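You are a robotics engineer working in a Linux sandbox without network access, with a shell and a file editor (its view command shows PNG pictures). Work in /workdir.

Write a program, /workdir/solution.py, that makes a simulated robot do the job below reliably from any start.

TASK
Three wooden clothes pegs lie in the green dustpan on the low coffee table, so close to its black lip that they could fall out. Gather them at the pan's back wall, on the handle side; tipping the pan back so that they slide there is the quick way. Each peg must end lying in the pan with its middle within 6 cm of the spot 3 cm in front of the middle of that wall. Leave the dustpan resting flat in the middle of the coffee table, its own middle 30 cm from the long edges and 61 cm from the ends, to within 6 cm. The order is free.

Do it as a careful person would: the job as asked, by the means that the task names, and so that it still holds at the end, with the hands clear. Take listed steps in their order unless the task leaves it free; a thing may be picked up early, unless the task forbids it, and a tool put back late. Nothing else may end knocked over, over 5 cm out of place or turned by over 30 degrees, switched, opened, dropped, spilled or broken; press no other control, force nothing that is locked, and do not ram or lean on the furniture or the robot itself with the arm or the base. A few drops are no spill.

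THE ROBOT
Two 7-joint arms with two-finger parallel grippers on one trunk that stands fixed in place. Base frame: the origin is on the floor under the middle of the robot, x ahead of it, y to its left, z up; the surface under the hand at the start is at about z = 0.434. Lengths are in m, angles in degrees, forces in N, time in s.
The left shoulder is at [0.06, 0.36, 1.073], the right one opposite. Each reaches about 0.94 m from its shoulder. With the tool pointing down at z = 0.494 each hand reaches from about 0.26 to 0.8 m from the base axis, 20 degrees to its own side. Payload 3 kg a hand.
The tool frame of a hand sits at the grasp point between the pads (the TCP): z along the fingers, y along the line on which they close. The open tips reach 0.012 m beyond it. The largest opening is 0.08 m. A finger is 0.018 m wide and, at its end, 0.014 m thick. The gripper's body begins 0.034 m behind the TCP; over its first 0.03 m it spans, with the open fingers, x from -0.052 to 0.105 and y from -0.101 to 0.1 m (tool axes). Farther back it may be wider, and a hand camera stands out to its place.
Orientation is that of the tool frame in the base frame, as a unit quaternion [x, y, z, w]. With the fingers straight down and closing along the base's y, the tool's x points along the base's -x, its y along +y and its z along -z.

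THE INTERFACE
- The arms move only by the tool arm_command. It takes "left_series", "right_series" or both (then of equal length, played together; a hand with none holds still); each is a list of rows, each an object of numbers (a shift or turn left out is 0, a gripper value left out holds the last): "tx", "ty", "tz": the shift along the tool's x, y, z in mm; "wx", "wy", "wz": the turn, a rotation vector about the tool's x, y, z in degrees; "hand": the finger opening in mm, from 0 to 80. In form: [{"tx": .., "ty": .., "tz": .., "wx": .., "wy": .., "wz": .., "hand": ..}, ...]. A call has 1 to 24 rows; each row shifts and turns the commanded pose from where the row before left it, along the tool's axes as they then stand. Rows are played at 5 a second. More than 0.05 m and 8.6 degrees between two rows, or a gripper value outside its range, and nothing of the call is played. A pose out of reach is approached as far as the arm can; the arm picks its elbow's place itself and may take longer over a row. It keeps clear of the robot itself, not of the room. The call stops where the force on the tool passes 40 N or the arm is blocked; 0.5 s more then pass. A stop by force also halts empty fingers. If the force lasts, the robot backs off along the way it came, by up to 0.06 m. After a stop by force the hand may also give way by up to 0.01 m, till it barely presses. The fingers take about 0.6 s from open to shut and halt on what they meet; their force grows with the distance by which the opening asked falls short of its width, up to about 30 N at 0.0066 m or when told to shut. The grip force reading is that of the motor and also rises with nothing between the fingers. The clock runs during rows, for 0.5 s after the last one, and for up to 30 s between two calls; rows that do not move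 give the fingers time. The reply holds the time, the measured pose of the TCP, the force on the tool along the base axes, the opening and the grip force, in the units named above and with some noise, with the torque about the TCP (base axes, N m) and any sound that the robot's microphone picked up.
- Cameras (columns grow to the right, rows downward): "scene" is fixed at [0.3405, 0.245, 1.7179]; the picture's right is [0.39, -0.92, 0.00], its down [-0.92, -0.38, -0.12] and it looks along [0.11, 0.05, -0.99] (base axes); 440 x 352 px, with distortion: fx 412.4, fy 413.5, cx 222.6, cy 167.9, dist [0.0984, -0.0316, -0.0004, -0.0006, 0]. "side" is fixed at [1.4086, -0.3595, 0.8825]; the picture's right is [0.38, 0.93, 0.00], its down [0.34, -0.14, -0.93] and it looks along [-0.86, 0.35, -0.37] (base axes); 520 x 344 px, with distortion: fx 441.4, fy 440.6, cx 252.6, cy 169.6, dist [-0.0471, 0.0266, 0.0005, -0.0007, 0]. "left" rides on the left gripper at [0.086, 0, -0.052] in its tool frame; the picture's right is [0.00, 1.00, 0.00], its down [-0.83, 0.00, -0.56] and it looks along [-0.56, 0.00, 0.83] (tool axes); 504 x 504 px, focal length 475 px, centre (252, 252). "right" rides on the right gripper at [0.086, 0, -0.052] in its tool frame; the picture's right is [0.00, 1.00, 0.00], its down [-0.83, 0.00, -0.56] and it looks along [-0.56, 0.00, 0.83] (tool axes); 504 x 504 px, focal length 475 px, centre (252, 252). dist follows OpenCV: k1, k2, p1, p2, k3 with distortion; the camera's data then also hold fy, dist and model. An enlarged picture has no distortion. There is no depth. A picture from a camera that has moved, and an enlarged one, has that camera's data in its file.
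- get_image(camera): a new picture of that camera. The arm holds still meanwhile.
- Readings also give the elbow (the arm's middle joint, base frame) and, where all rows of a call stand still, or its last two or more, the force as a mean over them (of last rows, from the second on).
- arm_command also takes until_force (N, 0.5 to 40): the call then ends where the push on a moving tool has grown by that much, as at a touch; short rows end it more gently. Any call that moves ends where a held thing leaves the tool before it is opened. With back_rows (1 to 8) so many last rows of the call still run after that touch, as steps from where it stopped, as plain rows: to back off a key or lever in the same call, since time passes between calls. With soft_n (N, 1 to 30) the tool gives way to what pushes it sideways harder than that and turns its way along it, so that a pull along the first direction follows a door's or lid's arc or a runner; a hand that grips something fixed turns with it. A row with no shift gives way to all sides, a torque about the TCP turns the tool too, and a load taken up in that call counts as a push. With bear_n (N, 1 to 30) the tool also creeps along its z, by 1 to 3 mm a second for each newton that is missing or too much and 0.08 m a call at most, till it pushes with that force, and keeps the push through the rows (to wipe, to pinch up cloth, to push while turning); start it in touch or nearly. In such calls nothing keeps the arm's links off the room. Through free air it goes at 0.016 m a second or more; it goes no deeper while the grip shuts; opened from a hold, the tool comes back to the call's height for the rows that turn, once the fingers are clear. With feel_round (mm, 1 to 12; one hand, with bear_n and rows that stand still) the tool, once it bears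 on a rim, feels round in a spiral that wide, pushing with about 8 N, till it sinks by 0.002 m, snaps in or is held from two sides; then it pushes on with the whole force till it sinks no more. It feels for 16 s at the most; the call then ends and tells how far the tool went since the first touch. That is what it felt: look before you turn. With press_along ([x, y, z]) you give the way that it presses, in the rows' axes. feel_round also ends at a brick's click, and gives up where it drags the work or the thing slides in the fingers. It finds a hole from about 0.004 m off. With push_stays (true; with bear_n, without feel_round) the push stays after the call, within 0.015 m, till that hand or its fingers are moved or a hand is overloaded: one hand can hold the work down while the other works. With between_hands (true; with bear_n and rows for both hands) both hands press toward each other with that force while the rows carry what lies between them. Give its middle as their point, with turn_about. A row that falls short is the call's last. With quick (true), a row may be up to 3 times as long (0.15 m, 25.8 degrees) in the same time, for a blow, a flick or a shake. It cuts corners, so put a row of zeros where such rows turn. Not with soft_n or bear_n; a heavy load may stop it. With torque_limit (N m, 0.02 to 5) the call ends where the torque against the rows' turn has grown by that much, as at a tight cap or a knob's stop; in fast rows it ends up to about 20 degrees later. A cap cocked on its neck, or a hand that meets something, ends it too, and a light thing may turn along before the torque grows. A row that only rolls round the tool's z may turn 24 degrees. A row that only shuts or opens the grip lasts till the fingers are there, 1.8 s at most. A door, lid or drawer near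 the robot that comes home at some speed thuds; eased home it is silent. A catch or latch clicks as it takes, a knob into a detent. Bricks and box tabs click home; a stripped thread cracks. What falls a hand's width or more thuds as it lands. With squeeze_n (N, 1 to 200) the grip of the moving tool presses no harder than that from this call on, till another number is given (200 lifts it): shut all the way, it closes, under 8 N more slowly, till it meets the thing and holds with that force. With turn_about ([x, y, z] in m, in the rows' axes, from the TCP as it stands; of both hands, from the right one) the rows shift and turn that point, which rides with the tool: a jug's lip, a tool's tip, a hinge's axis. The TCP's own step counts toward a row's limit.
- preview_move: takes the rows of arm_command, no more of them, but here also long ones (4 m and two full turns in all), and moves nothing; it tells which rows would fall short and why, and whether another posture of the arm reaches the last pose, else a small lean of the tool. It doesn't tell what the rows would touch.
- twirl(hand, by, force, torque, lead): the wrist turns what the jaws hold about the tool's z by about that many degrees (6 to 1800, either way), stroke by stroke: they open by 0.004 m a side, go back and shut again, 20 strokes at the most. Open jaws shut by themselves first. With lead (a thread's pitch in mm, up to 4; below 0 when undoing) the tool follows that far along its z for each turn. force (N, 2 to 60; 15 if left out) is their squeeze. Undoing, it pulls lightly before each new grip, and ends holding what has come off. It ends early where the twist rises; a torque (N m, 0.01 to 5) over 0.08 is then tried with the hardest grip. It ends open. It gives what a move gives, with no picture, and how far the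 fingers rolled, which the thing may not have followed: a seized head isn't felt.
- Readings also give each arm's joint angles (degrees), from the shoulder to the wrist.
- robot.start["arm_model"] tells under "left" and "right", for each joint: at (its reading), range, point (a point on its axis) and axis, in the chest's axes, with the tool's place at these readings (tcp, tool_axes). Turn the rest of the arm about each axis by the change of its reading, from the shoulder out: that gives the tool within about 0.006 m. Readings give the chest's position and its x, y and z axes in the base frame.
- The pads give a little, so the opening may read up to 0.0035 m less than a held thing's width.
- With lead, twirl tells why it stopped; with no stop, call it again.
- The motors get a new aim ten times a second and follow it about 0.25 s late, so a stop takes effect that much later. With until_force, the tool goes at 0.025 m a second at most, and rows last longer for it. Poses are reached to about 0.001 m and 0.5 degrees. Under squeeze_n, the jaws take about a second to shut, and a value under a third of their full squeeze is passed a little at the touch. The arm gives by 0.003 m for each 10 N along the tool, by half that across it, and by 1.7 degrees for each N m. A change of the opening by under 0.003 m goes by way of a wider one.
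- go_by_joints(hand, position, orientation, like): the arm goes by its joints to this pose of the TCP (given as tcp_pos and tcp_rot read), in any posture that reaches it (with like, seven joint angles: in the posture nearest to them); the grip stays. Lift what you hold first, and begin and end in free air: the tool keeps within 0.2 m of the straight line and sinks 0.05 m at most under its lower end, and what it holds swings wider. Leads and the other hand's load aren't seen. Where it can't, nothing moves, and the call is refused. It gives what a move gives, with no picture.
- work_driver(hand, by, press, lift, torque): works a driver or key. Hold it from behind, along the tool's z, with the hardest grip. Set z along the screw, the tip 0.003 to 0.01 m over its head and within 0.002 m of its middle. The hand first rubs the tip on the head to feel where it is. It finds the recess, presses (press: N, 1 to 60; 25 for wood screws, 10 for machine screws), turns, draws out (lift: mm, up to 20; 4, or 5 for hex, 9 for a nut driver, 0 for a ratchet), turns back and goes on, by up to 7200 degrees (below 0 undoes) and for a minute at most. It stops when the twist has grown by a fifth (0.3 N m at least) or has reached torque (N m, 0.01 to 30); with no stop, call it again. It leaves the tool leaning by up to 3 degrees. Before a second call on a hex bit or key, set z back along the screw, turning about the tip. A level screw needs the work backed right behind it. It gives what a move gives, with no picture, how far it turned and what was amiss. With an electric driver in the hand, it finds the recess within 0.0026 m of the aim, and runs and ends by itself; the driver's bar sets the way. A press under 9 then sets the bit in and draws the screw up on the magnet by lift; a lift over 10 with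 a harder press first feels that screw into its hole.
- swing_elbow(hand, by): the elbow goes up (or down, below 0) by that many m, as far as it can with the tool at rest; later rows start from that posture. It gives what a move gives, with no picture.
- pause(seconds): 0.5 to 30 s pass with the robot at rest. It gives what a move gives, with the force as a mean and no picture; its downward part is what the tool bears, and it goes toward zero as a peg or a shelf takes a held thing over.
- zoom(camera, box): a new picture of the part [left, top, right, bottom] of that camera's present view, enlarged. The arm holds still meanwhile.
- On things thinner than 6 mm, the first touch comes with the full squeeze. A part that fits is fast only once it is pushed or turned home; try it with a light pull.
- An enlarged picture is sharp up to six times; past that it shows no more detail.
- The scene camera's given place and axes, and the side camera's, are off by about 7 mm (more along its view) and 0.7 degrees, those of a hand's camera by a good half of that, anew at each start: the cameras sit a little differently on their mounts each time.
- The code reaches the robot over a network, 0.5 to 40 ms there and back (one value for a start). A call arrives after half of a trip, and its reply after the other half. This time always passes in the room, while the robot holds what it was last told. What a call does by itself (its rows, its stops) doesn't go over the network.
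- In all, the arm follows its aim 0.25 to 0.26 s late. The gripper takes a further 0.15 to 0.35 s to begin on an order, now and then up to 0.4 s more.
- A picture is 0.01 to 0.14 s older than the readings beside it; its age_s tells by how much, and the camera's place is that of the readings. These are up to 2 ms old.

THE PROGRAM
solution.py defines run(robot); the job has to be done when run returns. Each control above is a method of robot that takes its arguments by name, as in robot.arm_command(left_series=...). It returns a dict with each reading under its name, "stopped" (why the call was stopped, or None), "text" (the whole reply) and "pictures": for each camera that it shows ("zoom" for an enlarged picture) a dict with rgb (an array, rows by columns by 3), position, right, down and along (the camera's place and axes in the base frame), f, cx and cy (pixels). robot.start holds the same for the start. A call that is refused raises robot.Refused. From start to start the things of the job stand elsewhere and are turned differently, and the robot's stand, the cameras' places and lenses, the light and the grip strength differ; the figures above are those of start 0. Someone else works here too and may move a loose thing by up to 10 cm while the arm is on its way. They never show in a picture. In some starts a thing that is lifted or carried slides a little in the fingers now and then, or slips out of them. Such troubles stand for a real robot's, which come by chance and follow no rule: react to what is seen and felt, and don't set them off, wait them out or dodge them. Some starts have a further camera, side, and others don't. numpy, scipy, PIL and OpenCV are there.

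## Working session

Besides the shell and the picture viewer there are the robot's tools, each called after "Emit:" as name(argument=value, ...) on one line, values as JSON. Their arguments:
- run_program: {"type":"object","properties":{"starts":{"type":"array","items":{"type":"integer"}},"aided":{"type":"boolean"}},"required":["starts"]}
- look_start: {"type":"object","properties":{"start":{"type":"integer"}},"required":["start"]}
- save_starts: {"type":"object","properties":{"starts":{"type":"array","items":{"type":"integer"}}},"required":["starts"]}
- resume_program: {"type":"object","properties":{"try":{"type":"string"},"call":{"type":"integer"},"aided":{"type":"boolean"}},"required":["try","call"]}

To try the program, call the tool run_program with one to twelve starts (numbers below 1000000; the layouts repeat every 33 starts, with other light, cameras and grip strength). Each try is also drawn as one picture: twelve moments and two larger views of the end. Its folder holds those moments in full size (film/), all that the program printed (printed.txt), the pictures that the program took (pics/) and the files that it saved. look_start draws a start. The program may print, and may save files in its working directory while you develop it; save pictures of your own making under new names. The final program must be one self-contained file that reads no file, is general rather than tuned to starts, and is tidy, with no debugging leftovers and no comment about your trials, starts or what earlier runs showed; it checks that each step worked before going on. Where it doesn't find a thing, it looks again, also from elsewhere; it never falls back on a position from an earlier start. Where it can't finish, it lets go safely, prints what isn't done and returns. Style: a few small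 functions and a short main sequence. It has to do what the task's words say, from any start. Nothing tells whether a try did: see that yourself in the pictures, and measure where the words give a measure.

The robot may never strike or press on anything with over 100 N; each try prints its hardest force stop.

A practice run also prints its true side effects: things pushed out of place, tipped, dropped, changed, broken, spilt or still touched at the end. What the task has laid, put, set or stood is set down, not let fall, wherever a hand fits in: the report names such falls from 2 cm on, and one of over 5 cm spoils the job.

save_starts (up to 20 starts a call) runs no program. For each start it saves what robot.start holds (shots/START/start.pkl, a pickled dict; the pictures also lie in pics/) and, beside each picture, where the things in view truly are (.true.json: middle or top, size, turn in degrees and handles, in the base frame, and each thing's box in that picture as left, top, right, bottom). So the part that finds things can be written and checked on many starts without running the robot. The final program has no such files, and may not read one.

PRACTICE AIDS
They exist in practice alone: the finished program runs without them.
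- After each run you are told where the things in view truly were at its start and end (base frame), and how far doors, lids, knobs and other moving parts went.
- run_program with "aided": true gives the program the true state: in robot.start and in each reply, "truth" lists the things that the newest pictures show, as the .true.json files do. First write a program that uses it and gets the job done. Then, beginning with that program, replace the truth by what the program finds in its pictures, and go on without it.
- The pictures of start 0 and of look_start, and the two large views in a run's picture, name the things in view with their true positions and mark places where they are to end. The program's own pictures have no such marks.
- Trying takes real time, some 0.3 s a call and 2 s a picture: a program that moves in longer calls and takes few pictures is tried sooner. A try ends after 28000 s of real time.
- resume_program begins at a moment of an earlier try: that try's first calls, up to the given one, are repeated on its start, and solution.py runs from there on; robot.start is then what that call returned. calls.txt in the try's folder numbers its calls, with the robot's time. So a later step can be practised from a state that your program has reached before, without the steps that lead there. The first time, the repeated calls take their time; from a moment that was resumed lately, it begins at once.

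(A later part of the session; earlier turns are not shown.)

```bash
cd /workdir && cut -c1-250 runs/010_start0/trace.txt | grep -v refine; echo; tail -45 runs/010_start13/trace.txt | cut -c1-250
```

```text
start pan [0.627, -0.002, 0.434] 0.0 tilt 0 [[-131, -50, 9, 88], [-144, 9, 9, 90], [-131, 50, 9, 92]]
1 go_ left 2.9 [0.5019, 0.36, 1.0991] F [0.6, -0.2, 1.0] w 0.08 q [3, 3, -3, 109, 0, 102, 0] pan [0.627, -0.002, 0.434] 0.0 tilt 0 [[-131, -50, 9, 88], [-144, 9, 9, 90], [-131, 50, 9, 92]] 
2 go_ right 5.3 [0.5017, -0.3601, 1.0996] F [-0.4, 0.2, 0.1] w 0.0804 q [4, 2, -4, 109, 0, 102, 0] pan [0.627, -0.002, 0.434] 0.0 tilt 0 [[-131, -50, 9, 88], [-144, 9, 9, 90], [-131, 50, 9, 92]] 
3 get_image {'camera': 'scene'}
4 get_image {'camera': 'left'}
5 get_image {'camera': 'right'}
    find_table -> (array([0.485, 0.19 , 0.434]), 88) 3.7
    find_green_patch -> array([ 0.5566, -0.0033,  0.454 ]) 0.0
6 go_ right 11.6 [0.5981, -0.0034, 0.7627] F [-0.1, -0.4, 0.6] w 0.0804 q [22, 62, 10, 67, 7, 82, 26] pan [0.627, -0.002, 0.434] 0.0 tilt 0 [[-131, -50, 9, 88], [-144, 9, 9, 90], [-131, 50, 9, 92]] 
7 get_image {'camera': 'right'}
8 go_ right 13.8 [0.5178, 0.0384, 0.7633] F [0.7, 0.9, -0.6] w 0.0804 q [52, 50, -6, 89, -20, 68, -31] pan [0.627, -0.002, 0.434] 0.0 tilt 0 [[-131, -50, 9, 88], [-144, 9, 9, 90], [-131, 50, 9, 92]] 
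9 get_image {'camera': 'right'}
    find_pegs -> [((-0.12999999999999998), (0.05200000000000014), 90), ((-0.13199999999999998), (-0.047999999999999945), 90), ((-0.144), (0.010000000000000106), 90)] 0.9
    inspect -> (array([ 0.6282, -0.0034,  0.434 , -0.2969]), [((-0.12999999999999998), (0.05200000000000014), 90), ((-0.13199999999999998), (-0.047999999999999945), 90), ((-0.144), (0.010000000000000106), 90)]) 1.2
10 preview_move every row is in reach
11 arm right 18.6 [0.5671, -0.1242, 0.5466] F [0.1, 0.7, 0.6] w 0.0804 q [30, 68, -3, 102, 15, 11, 14] pan [0.627, -0.002, 0.434] 0.0 tilt 0 [[-131, -50, 9, 88], [-144, 9, 9, 90], [-131, 50, 9, 92]] 
12 arm right 20.8 [0.5661, -0.1246, 0.5468] F [0.4, 0.6, 0.0] w 0.0501 q [30, 68, -3, 102, 15, 11, 14] pan [0.627, -0.002, 0.434] 0.0 tilt 0 [[-131, -50, 9, 88], [-144, 9, 9, 90], [-131, 50, 9, 92]] 
13 get_image {'camera': 'right'}
14 arm right 25.6 [0.5683, -0.1251, 0.4667] F [-0.3, 0.0, -0.6] w 0.0501 q [30, 82, -3, 88, 15, 11, 15] pan [0.627, -0.002, 0.434] 0.0 tilt 0 [[-131, -50, 9, 88], [-144, 9, 9, 90], [-131, 50, 9, 92]] 
15 arm right 27.1 [0.5683, -0.125, 0.4667] F [0.9, -0.1, 0.8] w 0.0031 q [29, 82, -3, 88, 15, 10, 15] pan [0.628, -0.004, 0.434] 0.0 tilt 0 [[-132, -52, 9, 87], [-144, 10, 9, 89], [-131, 51, 9, 92]] 
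16 arm right 31.6 [0.4759, 0.0695, 0.4668] F [-0.6, 1.4, 1.8] w 0.0031 q [52, 85, -5, 78, 18, 17, 35] pan [0.535, 0.191, 0.434] 0.0 tilt 0 [[-131, -53, 9, 87], [-144, 9, 9, 89], [-130, 51, 9, 92]] 
17 arm right 33.5 [0.4757, 0.0689, 0.4651] F [-0.1, 0.2, 1.2] w 0.0504 q [52, 86, -5, 78, 18, 17, 35] pan [0.535, 0.19, 0.434] 0.0 tilt 0 [[-131, -52, 9, 87], [-144, 10, 9, 89], [-130, 52, 9, 92]] 
18 arm right 35.9 [0.4753, 0.0708, 0.6269] F [0.3, 0.3, -0.2] w 0.0504 q [55, 58, -8, 103, 19, 20, 33] pan [0.535, 0.19, 0.434] 0.0 tilt 0 [[-131, -52, 9, 87], [-144, 10, 9, 89], [-130, 52, 9, 92]] 
    draw_to_middle -> array([0.425 , 0.1903, 0.434 ]) 0.1
19 go_ right 38.5 [0.5025, -0.3606, 1.099] F [-0.1, -0.2, -0.4] w 0.0504 q [4, 2, -4, 109, 0, 102, 0] pan [0.535, 0.19, 0.434] 0.0 tilt 0 [[-131, -52, 9, 87], [-144, 10, 9, 89], [-130, 52, 9, 92]] 
20 go_ left 40.2 [0.4671, 0.1898, 0.7633] F [0.3, 0.0, 0.6] w 0.08 q [16, 32, 4, 122, 10, 58, 11] pan [0.535, 0.19, 0.434] 0.0 tilt 0 [[-131, -52, 9, 87], [-144, 10, 9, 89], [-130, 52, 9, 92]] 
21 get_image {'camera': 'left'}
22 go_ left 42.1 [0.4206, 0.1425, 0.7627] F [0.7, 0.6, 0.5] w 0.08 q [50, 28, -10, 134, -30, 46, -24] pan [0.535, 0.19, 0.434] 0.0 tilt 0 [[-131, -52, 9, 87], [-144, 10, 9, 89], [-130, 52, 9, 92]] 
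23 get_image {'camera': 'left'}
    find_pegs -> [((-0.13199999999999998), (0.05200000000000014), 90), ((-0.13199999999999998), (-0.05199999999999995), 90), ((-0.146), (0.010000000000000106), 90)] 1.4
    inspect -> (array([ 0.5368,  0.1909,  0.434 , -0.2828]), [((-0.13199999999999998), (0.05200000000000014), 90), ((-0.13199999999999998), (-0.05199999999999995), 90), ((-0.146), (0.010000000000000106), 90)]) 1.7
24 preview_move every row is in reach
25 arm left 45.7 [0.4049, 0.2655, 0.5334] F [0.4, 0.5, -0.2] w 0.08 q [27, 68, -16, 130, -43, -23, -29] pan [0.535, 0.19, 0.434] 0.0 tilt 0 [[-131, -52, 9, 87], [-144, 10, 9, 89], [-130, 52, 9, 92]] 
26 arm left 47.6 [0.4048, 0.2654, 0.5333] F [-0.1, -0.3, -0.2] w 0.0366 q [27, 68, -16, 130, -43, -23, -29] pan [0.535, 0.19, 0.434] 0.0 tilt 0 [[-131, -52, 9, 87], [-144, 10, 9, 89], [-130, 52, 9, 92]] 
27 get_image {'camera': 'left'}
28 arm left 52.4 [0.4041, 0.265, 0.4533] F [0.3, 0.8, -0.7] w 0.0366 q [26, 82, -14, 117, -39, -23, -30] pan [0.535, 0.19, 0.434] 0.0 tilt 0 [[-131, -52, 9, 87], [-144, 10, 9, 89], [-130, 52, 9, 92]] 
29 arm left 53.9 [0.4042, 0.265, 0.4533] F [0.5, -0.3, 0.4] w 0.0109 q [26, 82, -14, 117, -39, -23, -30] pan [0.535, 0.19, 0.434] 0.0 tilt 0 [[-131, -52, 9, 87], [-144, 10, 9, 89], [-131, 51, 9, 90]] 
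30 arm left 56.4 [0.4246, 0.2342, 0.4534] F [0.1, -0.8, -0.2] w 0.0109 q [25, 80, -11, 113, -40, -17, -29] pan [0.535, 0.19, 0.434] 0.0 tilt 0 [[-131, -52, 9, 87], [-144, 10, 9, 89], [-110, 21, 10, 90]] 
31 arm left 58.1 [0.4247, 0.2344, 0.4534] F [0.1, 0.0, 1.0] w 0.0204 q [25, 80, -11, 113, -40, -17, -29] pan [0.535, 0.19, 0.434] 0.0 tilt 0 [[-131, -52, 9, 87], [-144, 10, 9, 90], [-110, 21, 9, 90]] 
32 arm left 60.4 [0.4257, 0.2339, 0.6136] F [-0.3, -0.4, -0.1] w 0.0204 q [22, 51, -11, 138, -46, -12, -30] pan [0.535, 0.19, 0.434] 0.0 tilt 0 [[-131, -52, 9, 87], [-144, 10, 9, 90], [-110, 21, 9, 90]] 
    slide_inward -> None 0.1
33 go_ left 62.8 [0.4691, 0.1913, 0.7627] F [-0.2, 0.5, 0.9] w 0.0204 q [15, 32, 4, 122, 10, 58, 11] pan [0.535, 0.19, 0.434] 0.0 tilt 0 [[-131, -52, 9, 87], [-144, 10, 9, 90], [-110, 21, 9, 90]] 
34 get_image {'camera': 'left'}
35 go_ left 64.6 [0.419, 0.1427, 0.7625] F [-0.4, 0.8, -0.9] w 0.0204 q [50, 28, -10, 134, -30, 45, -24] pan [0.535, 0.19, 0.434] 0.0 tilt 0 [[-131, -52, 9, 87], [-144, 10, 9, 90], [-110, 21, 9, 90]] 
36 get_image {'camera': 'left'}
    find_pegs -> [((-0.13199999999999998), (-0.05199999999999995), 90), ((-0.146), (0.010000000000000106), 90), ((-0.11199999999999996), (0.020000000000000115), 90)] 0.8
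    inspect -> (array([ 0.5355,  0.1903,  0.434 , -0.3616]), [((-0.13199999999999998), (-0.05199999999999995), 90), ((-0.146), (0.010000000000000106), 90), ((-0.11199999999999996), (0.020000000000000115), 90)]) 1.1
37 preview_move every row is in reach
38 arm left 67.2 [0.4016, 0.1162, 0.5337] F [0.2, -0.9, 0.4] w 0.0204 q [36, 65, -6, 124, -33, -10, -24] pan [0.535, 0.19, 0.434] 0.0 tilt 0 [[-131, -52, 9, 87], [-144, 10, 9, 90], [-110, 21, 9, 90]] 
39 arm left 68.7 [0.4016, 0.1168, 0.5326] F [0.6, 0.5, -0.5] w 0.0364 q [36, 65, -6, 123, -33, -10, -24] pan [0.535, 0.19, 0.434] 0.0 tilt 0 [[-131, -52, 9, 87], [-144, 10, 9, 90], [-110, 21, 9, 90]] 
40 get_image {'camera': 'left'}
41 arm left 73.5 [0.4041, 0.1178, 0.4524] F [-0.4, 0.1, 0.4] w 0.0364 q [35, 80, -5, 110, -32, -10, -26] pan [0.535, 0.19, 0.434] 0.0 tilt 0 [[-131, -52, 9, 87], [-144, 10, 9, 90], [-110, 21, 9, 90]] 
42 arm left 75.0 [0.4041, 0.1178, 0.4523] F [-0.2, 0.0, 0.3] w 0.0114 q [35, 80, -5, 110, -32, -10, -26] pan [0.535, 0.19, 0.434] 0.0 tilt 0 [[-131, -52, 9, 89], [-144, 10, 9, 90], [-110, 21, 9, 90]] 
43 arm left 76.9 [0.4066, 0.149, 0.4544] F [0.0, 0.4, 0.0] w 0.0114 q [34, 79, -7, 112, -32, -14, -26] pan [0.535, 0.19, 0.434] 0.0 tilt 0 [[-128, -20, 11, 89], [-144, 10, 9, 90], [-110, 21, 9, 90]] 
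44 arm left 78.6 [0.4067, 0.1491, 0.4544] F [1.0, 0.1, 0.5] w 0.0198 q [34, 79, -7, 112, -32, -14, -26] pan [0.535, 0.19, 0.434] 0.0 tilt 0 [[-128, -20, 9, 89], [-144, 10, 9, 90], [-110, 21, 9, 90]] 
45 arm left 80.9 [0.4059, 0.1485, 0.6152] F [0.1, 0.1, 1.0] w 0.0198 q [32, 50, -7, 136, -37, -8, -27] pan [0.535, 0.19, 0.434] 0.0 tilt 0 [[-128, -20, 9, 89], [-144, 10, 9, 90], [-110, 21, 9, 90]] 
    slide_inward -> None 0.1
46 go_ left 83.2 [0.4676, 0.1909, 0.7633] F [-0.8, -0.6, -0.2] w 0.0198 q [16, 32, 3, 123, 10, 58, 11] pan [0.535, 0.19, 0.434] 0.0 tilt 0 [[-128, -20, 9, 89], [-144, 10, 9, 90], [-110, 21, 9, 90]] 
47 get_image {'camera': 'left'}
48 go_ left 85.0 [0.4197, 0.1426, 0.763] F [-0.7, -0.5, -0.6] w 0.0198 q [50, 28, -10, 134, -30, 46, -24] pan [0.535, 0.19, 0.434] 0.0 tilt 0 [[-128, -20, 9, 89], [-144, 10, 9, 90], [-110, 21, 9, 90]] 
49 get_image {'camera': 'left'}
    find_pegs -> [((-0.11199999999999996), (0.020000000000000115), 90), ((-0.12799999999999997), (-0.01999999999999992), 90), ((-0.146), (0.010000000000000106), 90)] 1.5
    inspect -> (array([ 0.5361,  0.1904,  0.434 , -0.3794]), [((-0.11199999999999996), (0.020000000000000115), 90), ((-0.12799999999999997), (-0.01999999999999992), 90), ((-0.146), (0.010000000000000106), 90)]) 1.8
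50 preview_move every row is in reach
    plan_tipping -> (array([ 0.535 ,  0.1897,  0.434 , -0.3794]), array([ 0.535 ,  0.1897,  0.434 , -0.3794])) 0.0
51 arm left 89.6 [0.5679, 0.1914, 0.5471] F [0.0, -0.3, -0.2] w 0.0198 q [21, 66, -2, 104, 12, 16, 8] pan [0.535, 0.19, 0.434] 0.0 tilt 0 [[-128, -20, 9, 89], [-144, 10, 9, 90], [-110, 21, 9, 90]] 
52 arm left 91.1 [0.5677, 0.1919, 0.547] F [-0.3, -1.1, -0.3] w 0.0495 q [21, 66, -2, 104, 12, 16, 8] pan [0.535, 0.19, 0.434] 0.0 tilt 0 [[-128, -20, 9, 89], [-144, 10, 9, 90], [-110, 21, 9, 90]] 
53 get_image {'camera': 'left'}
54 arm left 95.7 [0.5679, 0.1886, 0.4696] F [0.0, -0.1, 0.2] w 0.0495 q [20, 79, -1, 91, 11, 15, 8] pan [0.535, 0.19, 0.434] 0.0 tilt 0 [[-128, -20, 9, 89], [-144, 10, 9, 90], [-110, 21, 9, 90]] 
55 arm left 97.4 [0.5477, 0.189, 0.4681] F [-0.2, -0.7, 0.2] w 0.0495 q [21, 78, 0, 95, 12, 12, 8] pan [0.531, 0.189, 0.434] -1.0 tilt 0 [[-127, -22, 9, 90], [-144, 8, 9, 91], [-110, 20, 9, 91]] 
56 arm left 99.5 [0.5474, 0.1895, 0.4681] F [1.0, -0.9, -0.6] w 0.0217 q [21, 78, 0, 95, 12, 12, 8] pan [0.531, 0.19, 0.434] 0.0 tilt 0 [[-128, -20, 9, 90], [-144, 10, 9, 90], [-111, 20, 9, 90]] 
57 arm left 101.0 [0.552, 0.192, 0.4756] F [-0.1, 0.5, -2.7] w 0.0217 q [19, 78, 0, 91, 11, 25, 8] pan [0.532, 0.192, 0.444] 0.0 tilt 7 [[-128, -20, 10, 90], [-144, 10, 10, 90], [-111, 21, 9, 90]] 
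58 arm left 103.1 [0.5666, 0.1887, 0.4971] F [0.1, -0.8, -2.0] w 0.0217 q [15, 89, 1, 60, 9, 69, 9] pan [0.536, 0.189, 0.476] 0.0 tilt 30 [[-16, -23, 8, 89], [-29, 10, 8, 71], [-3, 19, 8, 90]] 
59 arm left 104.6 [0.5667, 0.1886, 0.4969] F [-1.3, -0.1, -2.8] w 0.0217 q [15, 89, 1, 59, 9, 70, 9] pan [0.535, 0.189, 0.475] 0.0 tilt 31 [[-16, -23, 9, 89], [-28, 10, 8, 71], [-3, 19, 8, 90]] 
60 arm left 107.3 [0.5512, 0.1901, 0.4837] F [0.0, -0.1, -2.2] w 0.0217 q [20, 76, 0, 97, 11, 12, 9] pan [0.534, 0.191, 0.446] 0.0 tilt 2 [[-14, -24, 11, 89], [-26, 10, 9, 68], [-1, 19, 11, 89]] 
61 arm left 109.8 [0.5507, 0.1904, 0.4682] F [-1.1, 0.0, -3.3] w 0.0217 q [21, 79, 0, 94, 11, 13, 9] pan [0.534, 0.191, 0.434] 0.0 tilt 0 [[-15, -24, 8, 89], [-28, 10, 8, 68], [-3, 19, 8, 90]] STOP stopped in row 10 (left hand): the force on the tool
62 arm left 111.3 [0.5504, 0.1903, 0.4683] F [-0.2, 0.4, 0.4] w 0.0501 q [21, 78, -1, 95, 11, 13, 9] pan [0.534, 0.19, 0.434] 0.0 tilt 0 [[-16, -23, 8, 89], [-28, 11, 8, 68], [-3, 20, 8, 90]] 
63 arm left 113.5 [0.5669, 0.191, 0.6275] F [-0.6, 0.2, 0.3] w 0.0501 q [21, 53, -2, 114, 11, 19, 9] pan [0.534, 0.19, 0.434] 0.0 tilt 0 [[-16, -23, 8, 89], [-28, 11, 8, 68], [-3, 20, 8, 89]] 
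    tip_back -> array([0.425 , 0.1904, 0.434 ]) 0.2
64 go_ left 115.1 [0.4675, 0.1912, 0.7632] F [-0.5, 0.5, -0.1] w 0.0501 q [16, 32, 3, 123, 10, 58, 11] pan [0.534, 0.19, 0.434] 0.0 tilt 0 [[-16, -23, 8, 89], [-28, 11, 8, 68], [-3, 20, 8, 89]] 
65 get_image {'camera': 'left'}
66 go_ left 116.9 [0.4186, 0.1428, 0.7625] F [0.2, 1.1, 0.4] w 0.0501 q [50, 28, -10, 134, -30, 46, -24] pan [0.534, 0.19, 0.434] 0.0 tilt 0 [[-16, -23, 8, 89], [-28, 11, 8, 68], [-3, 20, 8, 89]] 
67 get_image {'camera': 'left'}
    find_pegs -> [((-0.003999999999999865), (0.022000000000000117), 90), ((-0.027999999999999886), (0.012000000000000108), 70), ((-0.017999999999999877), (-0.01999999999999992), 90)] 1.6
    inspect -> (array([ 0.5346,  0.1907,  0.434 , -0.2219]), [((-0.003999999999999865), (0.022000000000000117), 90), ((-0.027999999999999886), (0.012000000000000108), 70), ((-0.017999999999999877), (-0.01999999999999992), 90)]) 2.0

39 arm right 68.3 [0.5349, -0.0717, 0.534] F [-0.2, -0.3, 0.4] w 0.0359 q [24, 70, 4, 101, -22, 10, -43] pan [0.404, -0.147, 0.434] -179.0 tilt 0 [[-132, -49, 9, 87], [-158, 7, 9, 90], [-110, 21, 9, 90]] 
40 get_image {'camera': 'right'}
    refine -> (array([-0.0001,  0.003 ]), (0.06705182072829131)) 0.0
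41 arm right 73.1 [0.5314, -0.0746, 0.4515] F [0.1, 0.2, 0.7] w 0.0359 q [25, 84, 4, 87, -21, 10, -44] pan [0.404, -0.147, 0.434] -179.0 tilt 0 [[-132, -49, 9, 87], [-158, 7, 9, 90], [-110, 21, 9, 90]] 
42 arm right 74.8 [0.5314, -0.0746, 0.4516] F [1.0, 0.3, 0.4] w 0.0116 q [25, 84, 4, 87, -21, 10, -44] pan [0.404, -0.147, 0.434] -179.0 tilt 0 [[-129, -49, 9, 89], [-158, 7, 9, 90], [-110, 21, 9, 90]] 
43 arm right 76.5 [0.5347, -0.1041, 0.4531] F [0.3, -0.1, -0.4] w 0.0116 q [22, 83, 3, 90, -23, 8, -46] pan [0.404, -0.147, 0.434] -179.0 tilt 0 [[-131, -19, 11, 90], [-158, 7, 9, 90], [-110, 21, 9, 90]] 
44 arm right 78.1 [0.5349, -0.104, 0.4531] F [-0.4, 0.7, -0.7] w 0.0202 q [22, 83, 3, 90, -23, 8, -46] pan [0.404, -0.147, 0.434] -179.0 tilt 0 [[-131, -20, 9, 90], [-158, 7, 9, 90], [-110, 21, 9, 90]] 
45 arm right 80.2 [0.535, -0.104, 0.6114] F [-0.6, 0.4, -0.2] w 0.0202 q [20, 56, 5, 114, -24, 11, -45] pan [0.404, -0.147, 0.434] -179.0 tilt 0 [[-131, -20, 9, 90], [-158, 7, 9, 90], [-110, 21, 9, 90]] 
    slide_inward -> None 0.1
46 go_ right 82.3 [0.5544, -0.1454, 0.7628] F [0.8, -0.3, 0.3] w 0.0202 q [20, 44, 0, 100, 12, 69, 12] pan [0.404, -0.147, 0.434] -179.0 tilt 0 [[-131, -20, 9, 90], [-158, 7, 9, 90], [-110, 21, 9, 90]] 
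47 get_image {'camera': 'right'}
    refine -> (array([  0.4066,  -0.1502,   0.4304, 180.326 ]), (0.03733246833669994)) 0.1
48 go_ right 84.2 [0.5164, -0.1077, 0.7624] F [0.2, 1.0, -0.7] w 0.0202 q [46, 38, -10, 114, -26, 53, -32] pan [0.404, -0.147, 0.434] -179.0 tilt 0 [[-131, -20, 9, 90], [-158, 7, 9, 90], [-110, 21, 9, 90]] 
49 get_image {'camera': 'right'}
    refine -> (array([  0.4071,  -0.1428,   0.4295, 180.4853]), (0.04406172458852722)) 0.1
    find_pegs -> [((-0.158), (0.0060000000000001025), 90), ((-0.13199999999999998), (-0.01999999999999992), 90), ((-0.11199999999999996), (0.022000000000000117), 90)] 0.7
    inspect -> (array([  0.4031,  -0.1462,   0.434 , 180.4853]), [((-0.158), (0.0060000000000001025), 90), ((-0.13199999999999998), (-0.01999999999999992), 90), ((-0.11199999999999996), (0.022000000000000117), 90)]) 1.0
50 preview_move right hand would fall short: row 5, 6, 7 (row 5: joint 2, 5 at its end (1 is at the shoulder); short by 0.012 m and 8.0 degrees; another posture of the arm reac
51 preview_move right hand would fall short: row 4, 5, 6, 7 (row 4: the arm would meet the robot's body; short by 0.004 m and 5.0 degrees; another posture of the arm reaches th
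52 preview_move right hand would fall short: row 5, 6, 7 (row 5: joint 2, 5 at its end (1 is at the shoulder); short by 0.011 m and 7.0 degrees; another posture of the arm reac
53 preview_move every row is in reach
    plan_tipping -> (array([  0.4065,  -0.1204,   0.434 , 150.4853]), array([  0.4065,  -0.1204,   0.434 , 150.4853])) 0.0
54 arm right 88.2 [0.3701, -0.145, 0.5493] F [-0.2, 0.0, -0.4] w 0.0202 q [38, 64, 0, 135, 10, -24, 29] pan [0.404, -0.147, 0.434] -179.0 tilt 0 [[-131, -20, 9, 90], [-158, 7, 9, 90], [-110, 21, 9, 90]] 
55 arm right 89.7 [0.3701, -0.1449, 0.5493] F [-0.2, -0.1, -0.1] w 0.0502 q [38, 64, 0, 135, 10, -24, 29] pan [0.404, -0.147, 0.434] -179.0 tilt 0 [[-131, -20, 9, 90], [-158, 7, 9, 90], [-110, 21, 9, 90]] 
56 get_image {'camera': 'right'}
    refine -> (array([ 0.0045, -0.0014]), (0.15619925389510644)) 0.1
57 arm right 94.5 [0.3724, -0.1483, 0.4666] F [0.1, 0.0, -0.1] w 0.0502 q [38, 79, 0, 121, 9, -25, 29] pan [0.404, -0.147, 0.434] -179.0 tilt 0 [[-131, -20, 9, 90], [-158, 7, 9, 90], [-110, 21, 9, 90]] 
58 arm right 96.0 [0.3919, -0.1449, 0.4683] F [-0.2, -0.2, -0.1] w 0.0502 q [37, 78, 0, 119, 9, -23, 28] pan [0.408, -0.146, 0.434] -180.0 tilt 0 [[-131, -22, 9, 91], [-158, 5, 9, 91], [-110, 20, 9, 91]] 
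59 arm right 97.8 [0.3919, -0.1448, 0.4684] F [0.3, 0.2, -0.3] w 0.0216 q [37, 78, 0, 119, 9, -23, 28] pan [0.408, -0.144, 0.434] -180.0 tilt 0 [[-132, -21, 9, 91], [-158, 6, 9, 91], [-110, 21, 9, 91]] 
60 arm right 99.1 [0.3875, -0.1474, 0.4758] F [-0.2, 0.4, -2.9] w 0.0216 q [42, 80, -2, 121, 14, -32, 30] pan [0.408, -0.147, 0.443] -180.0 tilt 7 [[-131, -21, 11, 91], [-158, 6, 10, 91], [-110, 20, 10, 90]] 
61 arm right 103.2 [0.3799, -0.1052, 0.4957] F [0.2, 0.7, -2.9] w 0.0216 q [76, 90, -7, 95, 100, -30, 6] pan [0.407, -0.121, 0.474] 151.0 tilt 31 [[-15, -24, 8, 96], [-32, 8, 8, 77], [-3, 25, 8, 90]] 
62 arm right 104.7 [0.3802, -0.1041, 0.4961] F [0.1, 0.4, -3.5] w 0.0216 q [76, 90, -7, 95, 100, -30, 6] pan [0.408, -0.12, 0.475] 151.0 tilt 31 [[-13, -23, 8, 96], [-30, 9, 8, 77], [-2, 26, 7, 90]] 
63 arm right 107.0 [0.3916, -0.1129, 0.4844] F [0.2, -0.2, -2.7] w 0.0216 q [85, 84, -26, 107, 111, 21, -2] pan [0.406, -0.121, 0.449] 150.0 tilt 0 [[-13, -23, 9, 98], [-31, 8, 9, 75], [-3, 26, 9, 90]] 
64 arm right 109.7 [0.3921, -0.1128, 0.4686] F [0.3, 0.4, -1.7] w 0.0216 q [84, 86, -26, 104, 111, 21, -1] pan [0.406, -0.121, 0.434] 150.0 tilt 0 [[-14, -24, 8, 98], [-31, 8, 8, 75], [-3, 26, 8, 90]] STOP stopped in row 11 (right hand): the force on
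65 arm right 111.2 [0.3922, -0.1128, 0.4687] F [0.2, 0.3, -1.0] w 0.0499 q [84, 86, -26, 105, 111, 22, -1] pan [0.407, -0.121, 0.434] 150.0 tilt 0 [[-13, -23, 8, 98], [-31, 8, 8, 75], [-3, 26, 8, 90]] 
66 arm right 113.3 [0.3772, -0.1036, 0.6267] F [-0.4, 0.0, -0.2] w 0.0499 q [91, 60, -31, 129, 100, 21, 3] pan [0.407, -0.121, 0.434] 150.0 tilt 0 [[-13, -23, 8, 98], [-31, 8, 8, 75], [-3, 26, 8, 90]] 
    tip_back -> array([ 0.5022, -0.1746,  0.434 ]) 0.2
67 go_ right 116.1 [0.5442, -0.1743, 0.7628] F [1.3, 0.5, -0.7] w 0.0499 q [17, 42, 1, 104, 10, 67, 11] pan [0.407, -0.121, 0.434] 150.0 tilt 0 [[-13, -23, 8, 98], [-31, 8, 8, 75], [-3, 26, 8, 90]] 
68 get_image {'camera': 'right'}
    refine -> (array([  0.4094,  -0.1254,   0.4295, 150.3376]), (0.0191402846354923)) 0.1
69 go_ right 118.1 [0.505, -0.1371, 0.763] F [0.5, -0.2, -0.3] w 0.0499 q [45, 35, -11, 120, -29, 49, -32] pan [0.407, -0.121, 0.434] 150.0 tilt 0 [[-13, -23, 8, 98], [-31, 8, 8, 75], [-3, 26, 8, 90]] 
70 get_image {'camera': 'right'}
    refine -> (array([  0.4103,  -0.1166,   0.4318, 150.4472]), (0.02044126724373053)) 0.1
    find_pegs -> [((-0.03199999999999989), (0.010000000000000106), 75), ((-0.0059999999999998666), (0.028000000000000122), 90), ((-0.015999999999999875), (-0.021999999999999922), 100)] 1.4
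    inspect -> (array([  0.4054,  -0.1206,   0.434 , 150.4472]), [((-0.03199999999999989), (0.010000000000000106), 75), ((-0.0059999999999998666), (0.028000000000000122), 90), ((-0.015999999999999875), (-0.021999999999999922), 100)]) 1.8
```

View /workdir/runs/010_start13/film.png

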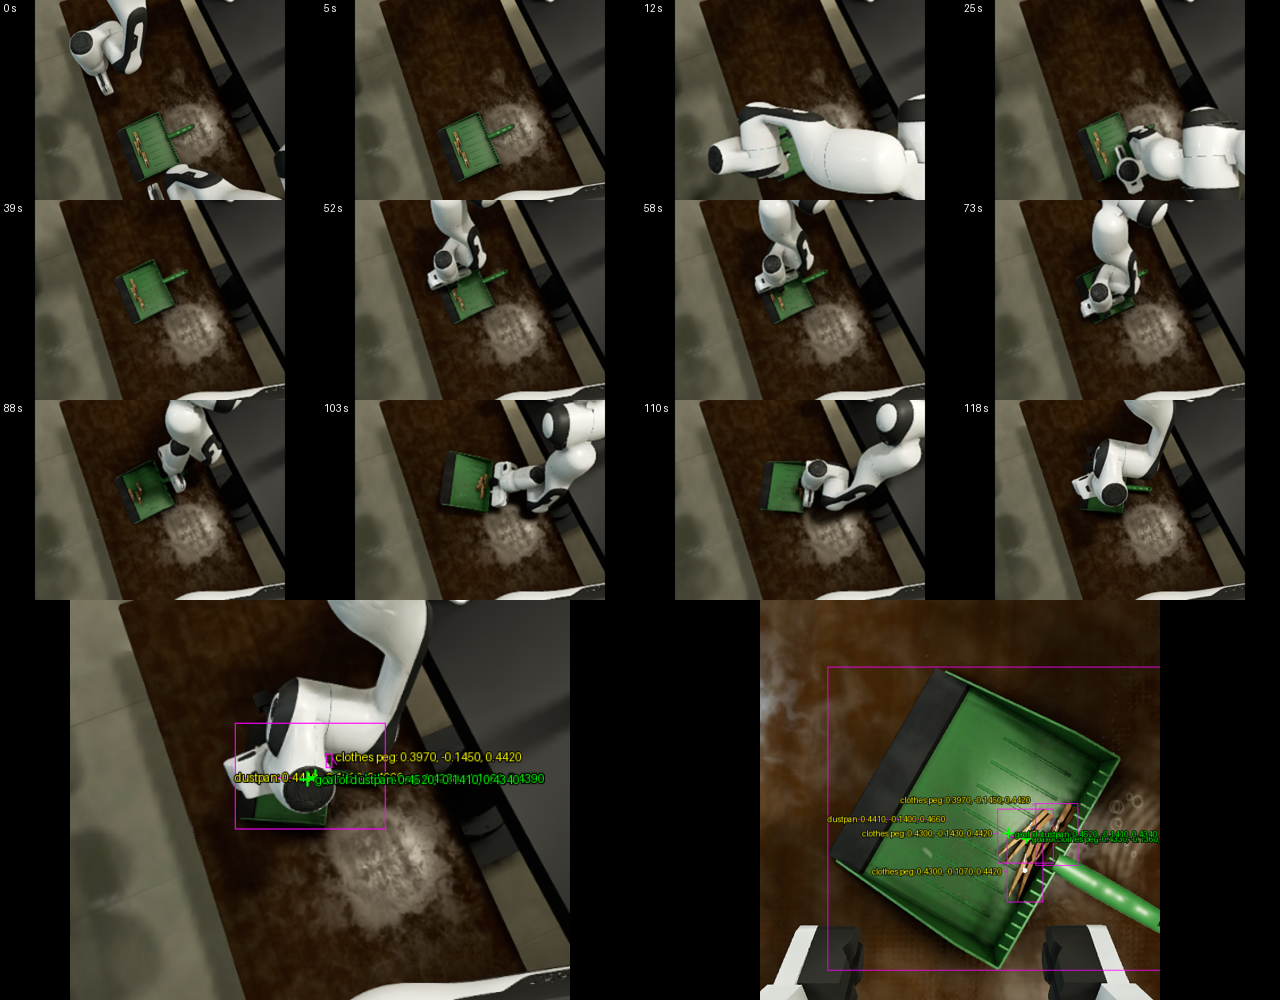

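```bash
cd /workdir && head -62 runs/010_start13/trace.txt | cut -c1-250 | grep -v get_image | tail -48; for s in 2 24; do grep -E "RAISED|REFUSED|STOP|preview|plan_" runs/010_start$s/trace.txt | cut -c1-250; done
```

```text
2 go_ right 5.5 [0.5021, -0.3603, 1.0984] F [-0.8, 0.5, 0.0] w 0.0802 q [5, 3, -5, 109, 0, 102, 0] pan [0.484, 0.1, 0.434] -180.0 tilt 0 [[-131, -50, 9, 88], [-144, 9, 9, 90], [-131, 50, 9, 92]] 
    find_table -> (array([ 0.45 , -0.145,  0.434]), 88) 3.9
    find_green_patch -> array([0.5486, 0.0944, 0.454 ]) 0.0
6 go_ left 11.5 [0.591, 0.0941, 0.7626] F [0.1, -0.2, -0.4] w 0.08 q [16, 52, 9, 84, 6, 75, 20] pan [0.484, 0.1, 0.434] -180.0 tilt 0 [[-131, -50, 9, 88], [-144, 9, 9, 90], [-131, 50, 9, 92]] 
    refine -> (array([  0.4763,   0.1017,   0.438 , 180.3336]), (0.028233823780037495)) 0.1
8 go_ left 14.0 [0.5868, 0.0599, 0.7636] F [0.4, 0.3, -0.3] w 0.08 q [49, 49, -14, 94, -18, 61, -41] pan [0.484, 0.1, 0.434] -180.0 tilt 0 [[-131, -50, 9, 88], [-144, 9, 9, 90], [-131, 50, 9, 92]] 
    refine -> (array([  0.4846,   0.1051,   0.438 , 180.5169]), (0.02030197048537064)) 0.1
    find_pegs -> [((-0.13199999999999998), (-0.047999999999999945), 85), ((-0.13199999999999998), (0.05200000000000014), 90), ((-0.146), (0.012000000000000108), 90)] 1.5
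    inspect -> (array([  0.4822,   0.0993,   0.434 , 180.5169]), [((-0.13199999999999998), (-0.047999999999999945), 85), ((-0.13199999999999998), (0.05200000000000014), 90), ((-0.146), (0.012000000000000108), 90)]) 2.0
10 preview_move every row is in reach
11 arm left 18.7 [0.5408, 0.221, 0.5456] F [-0.1, -0.2, 0.6] w 0.08 q [21, 65, -1, 113, 22, 2, -1] pan [0.484, 0.1, 0.434] -180.0 tilt 0 [[-131, -50, 9, 88], [-144, 9, 9, 90], [-131, 50, 9, 92]] 
12 arm left 20.2 [0.5409, 0.2217, 0.5455] F [0.6, -0.5, 0.0] w 0.0497 q [21, 65, -1, 113, 22, 2, -1] pan [0.484, 0.1, 0.434] -180.0 tilt 0 [[-131, -50, 9, 88], [-144, 9, 9, 90], [-131, 50, 9, 92]] 
    refine -> (array([-0.015,  0.003]), (0.08304801182787332)) 0.0
14 arm left 25.0 [0.5408, 0.2194, 0.4648] F [0.3, 0.6, -1.0] w 0.0497 q [20, 79, 0, 100, 20, 2, 0] pan [0.484, 0.1, 0.434] -180.0 tilt 0 [[-131, -50, 9, 88], [-144, 9, 9, 90], [-131, 50, 9, 92]] 
15 arm left 26.9 [0.5408, 0.2193, 0.4649] F [0.7, -0.2, -0.8] w 0.0029 q [20, 79, 0, 100, 21, 2, 0] pan [0.485, 0.098, 0.434] -180.0 tilt 0 [[-131, -52, 9, 88], [-144, 7, 9, 90], [-130, 49, 9, 92]] 
16 arm left 32.2 [0.4597, -0.0248, 0.4665] F [-0.2, 0.1, -2.5] w 0.0029 q [54, 82, -6, 88, 32, 11, 22] pan [0.404, -0.147, 0.435] -179.0 tilt 0 [[-132, -50, 10, 87], [-144, 9, 10, 89], [-130, 51, 9, 91]] 
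17 arm left 34.1 [0.46, -0.0251, 0.4669] F [-0.5, 0.6, 0.5] w 0.0506 q [54, 82, -6, 88, 32, 11, 22] pan [0.404, -0.147, 0.434] -179.0 tilt 0 [[-132, -49, 9, 87], [-144, 9, 9, 89], [-130, 51, 9, 91]] 
18 arm left 36.2 [0.459, -0.024, 0.6264] F [-0.4, 0.6, 0.3] w 0.0506 q [57, 55, -9, 112, 31, 15, 22] pan [0.404, -0.147, 0.434] -179.0 tilt 0 [[-132, -49, 9, 87], [-144, 9, 9, 89], [-130, 51, 9, 91]] 
    draw_to_middle -> array([ 0.51  , -0.1445,  0.434 ]) 0.1
19 go_ left 39.0 [0.502, 0.3608, 1.099] F [0.7, 0.4, -0.3] w 0.0506 q [3, 3, -3, 109, 0, 102, 0] pan [0.404, -0.147, 0.434] -179.0 tilt 0 [[-132, -49, 9, 87], [-144, 9, 9, 89], [-130, 51, 9, 91]] 
20 go_ right 40.9 [0.552, -0.1443, 0.7632] F [-0.7, -0.4, 0.6] w 0.0802 q [20, 44, 0, 100, 12, 69, 13] pan [0.404, -0.147, 0.434] -179.0 tilt 0 [[-132, -49, 9, 87], [-144, 9, 9, 89], [-130, 51, 9, 91]] 
    refine -> (array([  0.4066,  -0.151 ,   0.4294, 180.4597]), (0.019915135207061223)) 0.1
22 go_ right 42.8 [0.5162, -0.1077, 0.7631] F [-0.3, 1.0, -0.4] w 0.0802 q [46, 38, -10, 114, -26, 53, -32] pan [0.404, -0.147, 0.434] -179.0 tilt 0 [[-132, -49, 9, 87], [-144, 9, 9, 89], [-130, 51, 9, 91]] 
    refine -> (array([  0.4069,  -0.1424,   0.4304, 180.5218]), (0.01839489471826844)) 0.1
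    find_pegs -> [((-0.13199999999999998), (0.05000000000000014), 90), ((-0.13199999999999998), (-0.047999999999999945), 90), ((-0.146), (0.010000000000000106), 90)] 0.9
    inspect -> (array([  0.4025,  -0.1465,   0.434 , 180.5218]), [((-0.13199999999999998), (0.05000000000000014), 90), ((-0.13199999999999998), (-0.047999999999999945), 90), ((-0.146), (0.010000000000000106), 90)]) 1.2
24 preview_move every row is in reach
25 arm right 45.9 [0.5334, -0.2181, 0.533] F [-0.3, 0.0, 0.4] w 0.0802 q [11, 67, 1, 112, -28, 2, -51] pan [0.404, -0.147, 0.434] -179.0 tilt 0 [[-132, -49, 9, 87], [-144, 9, 9, 89], [-130, 51, 9, 91]] 
26 arm right 47.6 [0.5333, -0.2177, 0.533] F [-0.4, 0.2, 0.4] w 0.0358 q [11, 67, 1, 112, -28, 2, -51] pan [0.404, -0.147, 0.434] -179.0 tilt 0 [[-132, -49, 9, 87], [-144, 9, 9, 89], [-130, 51, 9, 91]] 
    refine -> (array([0.0002, 0.0028]), (0.07369878991106575)) 0.0
28 arm right 52.4 [0.5371, -0.2159, 0.4516] F [-0.9, 0.1, -0.6] w 0.0358 q [11, 81, 1, 97, -27, 2, -52] pan [0.404, -0.147, 0.434] -179.0 tilt 0 [[-132, -49, 9, 87], [-144, 9, 9, 89], [-130, 51, 9, 91]] 
29 arm right 53.9 [0.5371, -0.2159, 0.4516] F [-0.8, 0.4, 0.6] w 0.0111 q [11, 81, 1, 97, -27, 2, -52] pan [0.404, -0.147, 0.434] -179.0 tilt 0 [[-132, -49, 9, 87], [-158, 7, 9, 90], [-132, 50, 9, 89]] 
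30 arm right 56.4 [0.5145, -0.1883, 0.4538] F [-0.3, 1.4, -0.1] w 0.0111 q [16, 80, 0, 100, -26, 0, -48] pan [0.404, -0.147, 0.434] -179.0 tilt 0 [[-132, -49, 9, 87], [-158, 7, 9, 90], [-110, 22, 11, 89]] 
31 arm right 57.7 [0.5143, -0.1884, 0.4538] F [-0.1, 1.0, 0.1] w 0.0201 q [17, 80, -1, 100, -26, -1, -48] pan [0.404, -0.147, 0.434] -179.0 tilt 0 [[-132, -49, 9, 87], [-158, 7, 9, 90], [-110, 21, 9, 90]] 
32 arm right 60.1 [0.5157, -0.1875, 0.6149] F [-0.7, -0.8, 1.4] w 0.0201 q [13, 52, 3, 124, -28, 4, -48] pan [0.404, -0.147, 0.434] -179.0 tilt 0 [[-132, -49, 9, 87], [-158, 7, 9, 90], [-110, 21, 9, 90]] 
    slide_inward -> None 0.1
33 go_ right 62.4 [0.5545, -0.146, 0.763] F [0.4, 0.7, -0.1] w 0.0201 q [19, 44, 1, 100, 11, 69, 13] pan [0.404, -0.147, 0.434] -179.0 tilt 0 [[-132, -49, 9, 87], [-158, 7, 9, 90], [-110, 21, 9, 90]] 
    refine -> (array([  0.4063,  -0.1506,   0.4306, 180.4934]), (0.03769394808441797)) 0.1
35 go_ right 64.3 [0.5165, -0.1076, 0.7626] F [-0.7, 0.9, 0.1] w 0.0201 q [46, 38, -10, 114, -26, 53, -32] pan [0.404, -0.147, 0.434] -179.0 tilt 0 [[-132, -49, 9, 87], [-158, 7, 9, 90], [-110, 21, 9, 90]] 
    refine -> (array([  0.4067,  -0.1426,   0.4305, 180.4937]), (0.04226943278852079)) 0.1
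    find_pegs -> [((-0.13199999999999998), (-0.04999999999999995), 90), ((-0.11199999999999996), (0.022000000000000117), 90), ((-0.158), (0.008000000000000104), 90)] 0.5
    inspect -> (array([  0.4025,  -0.1464,   0.434 , 180.4937]), [((-0.13199999999999998), (-0.04999999999999995), 90), ((-0.11199999999999996), (0.022000000000000117), 90), ((-0.158), (0.008000000000000104), 90)]) 0.8
37 preview_move every row is in reach
38 arm right 66.8 [0.535, -0.072, 0.5339] F [-0.5, -0.3, 0.1] w 0.0201 q [24, 70, 4, 100, -22, 10, -43] pan [0.404, -0.147, 0.434] -179.0 tilt 0 [[-132, -49, 9, 87], [-158, 7, 9, 90], [-110, 21, 9, 90]] 
39 arm right 68.3 [0.5349, -0.0717, 0.534] F [-0.2, -0.3, 0.4] w 0.0359 q [24, 70, 4, 101, -22, 10, -43] pan [0.404, -0.147, 0.434] -179.0 tilt 0 [[-132, -49, 9, 87], [-158, 7, 9, 90], [-110, 21, 9, 90]] 
    refine -> (array([-0.0001,  0.003 ]), (0.06705182072829131)) 0.0
41 arm right 73.1 [0.5314, -0.0746, 0.4515] F [0.1, 0.2, 0.7] w 0.0359 q [25, 84, 4, 87, -21, 10, -44] pan [0.404, -0.147, 0.434] -179.0 tilt 0 [[-132, -49, 9, 87], [-158, 7, 9, 90], [-110, 21, 9, 90]] 
42 arm right 74.8 [0.5314, -0.0746, 0.4516] F [1.0, 0.3, 0.4] w 0.0116 q [25, 84, 4, 87, -21, 10, -44] pan [0.404, -0.147, 0.434] -179.0 tilt 0 [[-129, -49, 9, 89], [-158, 7, 9, 90], [-110, 21, 9, 90]] 
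10 preview_move every row is in reach
24 preview_move every row is in reach
37 preview_move every row is in reach
50 preview_move every row is in reach
    plan_tipping -> (array([ 0.467 ,  0.1477,  0.434 , 45.5079]), array([ 0.467 ,  0.1477,  0.434 , 45.5079])) 0.0
61 arm left 109.5 [0.478, 0.159, 0.4682] F [0.5, -0.5, -2.6] w 0.0219 q [24, 77, 6, 104, 38, 1, 33] pan [0.466, 0.147, 0.434] 46.0 tilt 0 [[-3, -22, 8, 90], [-29, -3, 8, 83], [-14, 21, 8, 83]] STOP stopped in row 11 (left hand): the force on the tool
10 preview_move every row is in reach
25 preview_move every row is in reach
38 preview_move every row is in reach
51 preview_move every row is in reach
    plan_tipping -> (array([0.496 , 0.0882, 0.434 , 0.277 ]), array([0.496 , 0.0882, 0.434 , 0.277 ])) 0.0
62 arm left 113.4 [0.5118, 0.0882, 0.4677] F [-1.0, -0.2, -1.5] w 0.0222 q [33, 79, -1, 92, 18, 15, 16] pan [0.495, 0.088, 0.434] 0.0 tilt 0 [[-11, -33, 8, 103], [-27, 12, 8, 69], [-3, 19, 8, 90]] STOP stopped in row 10 (left hand): the force on the 
```

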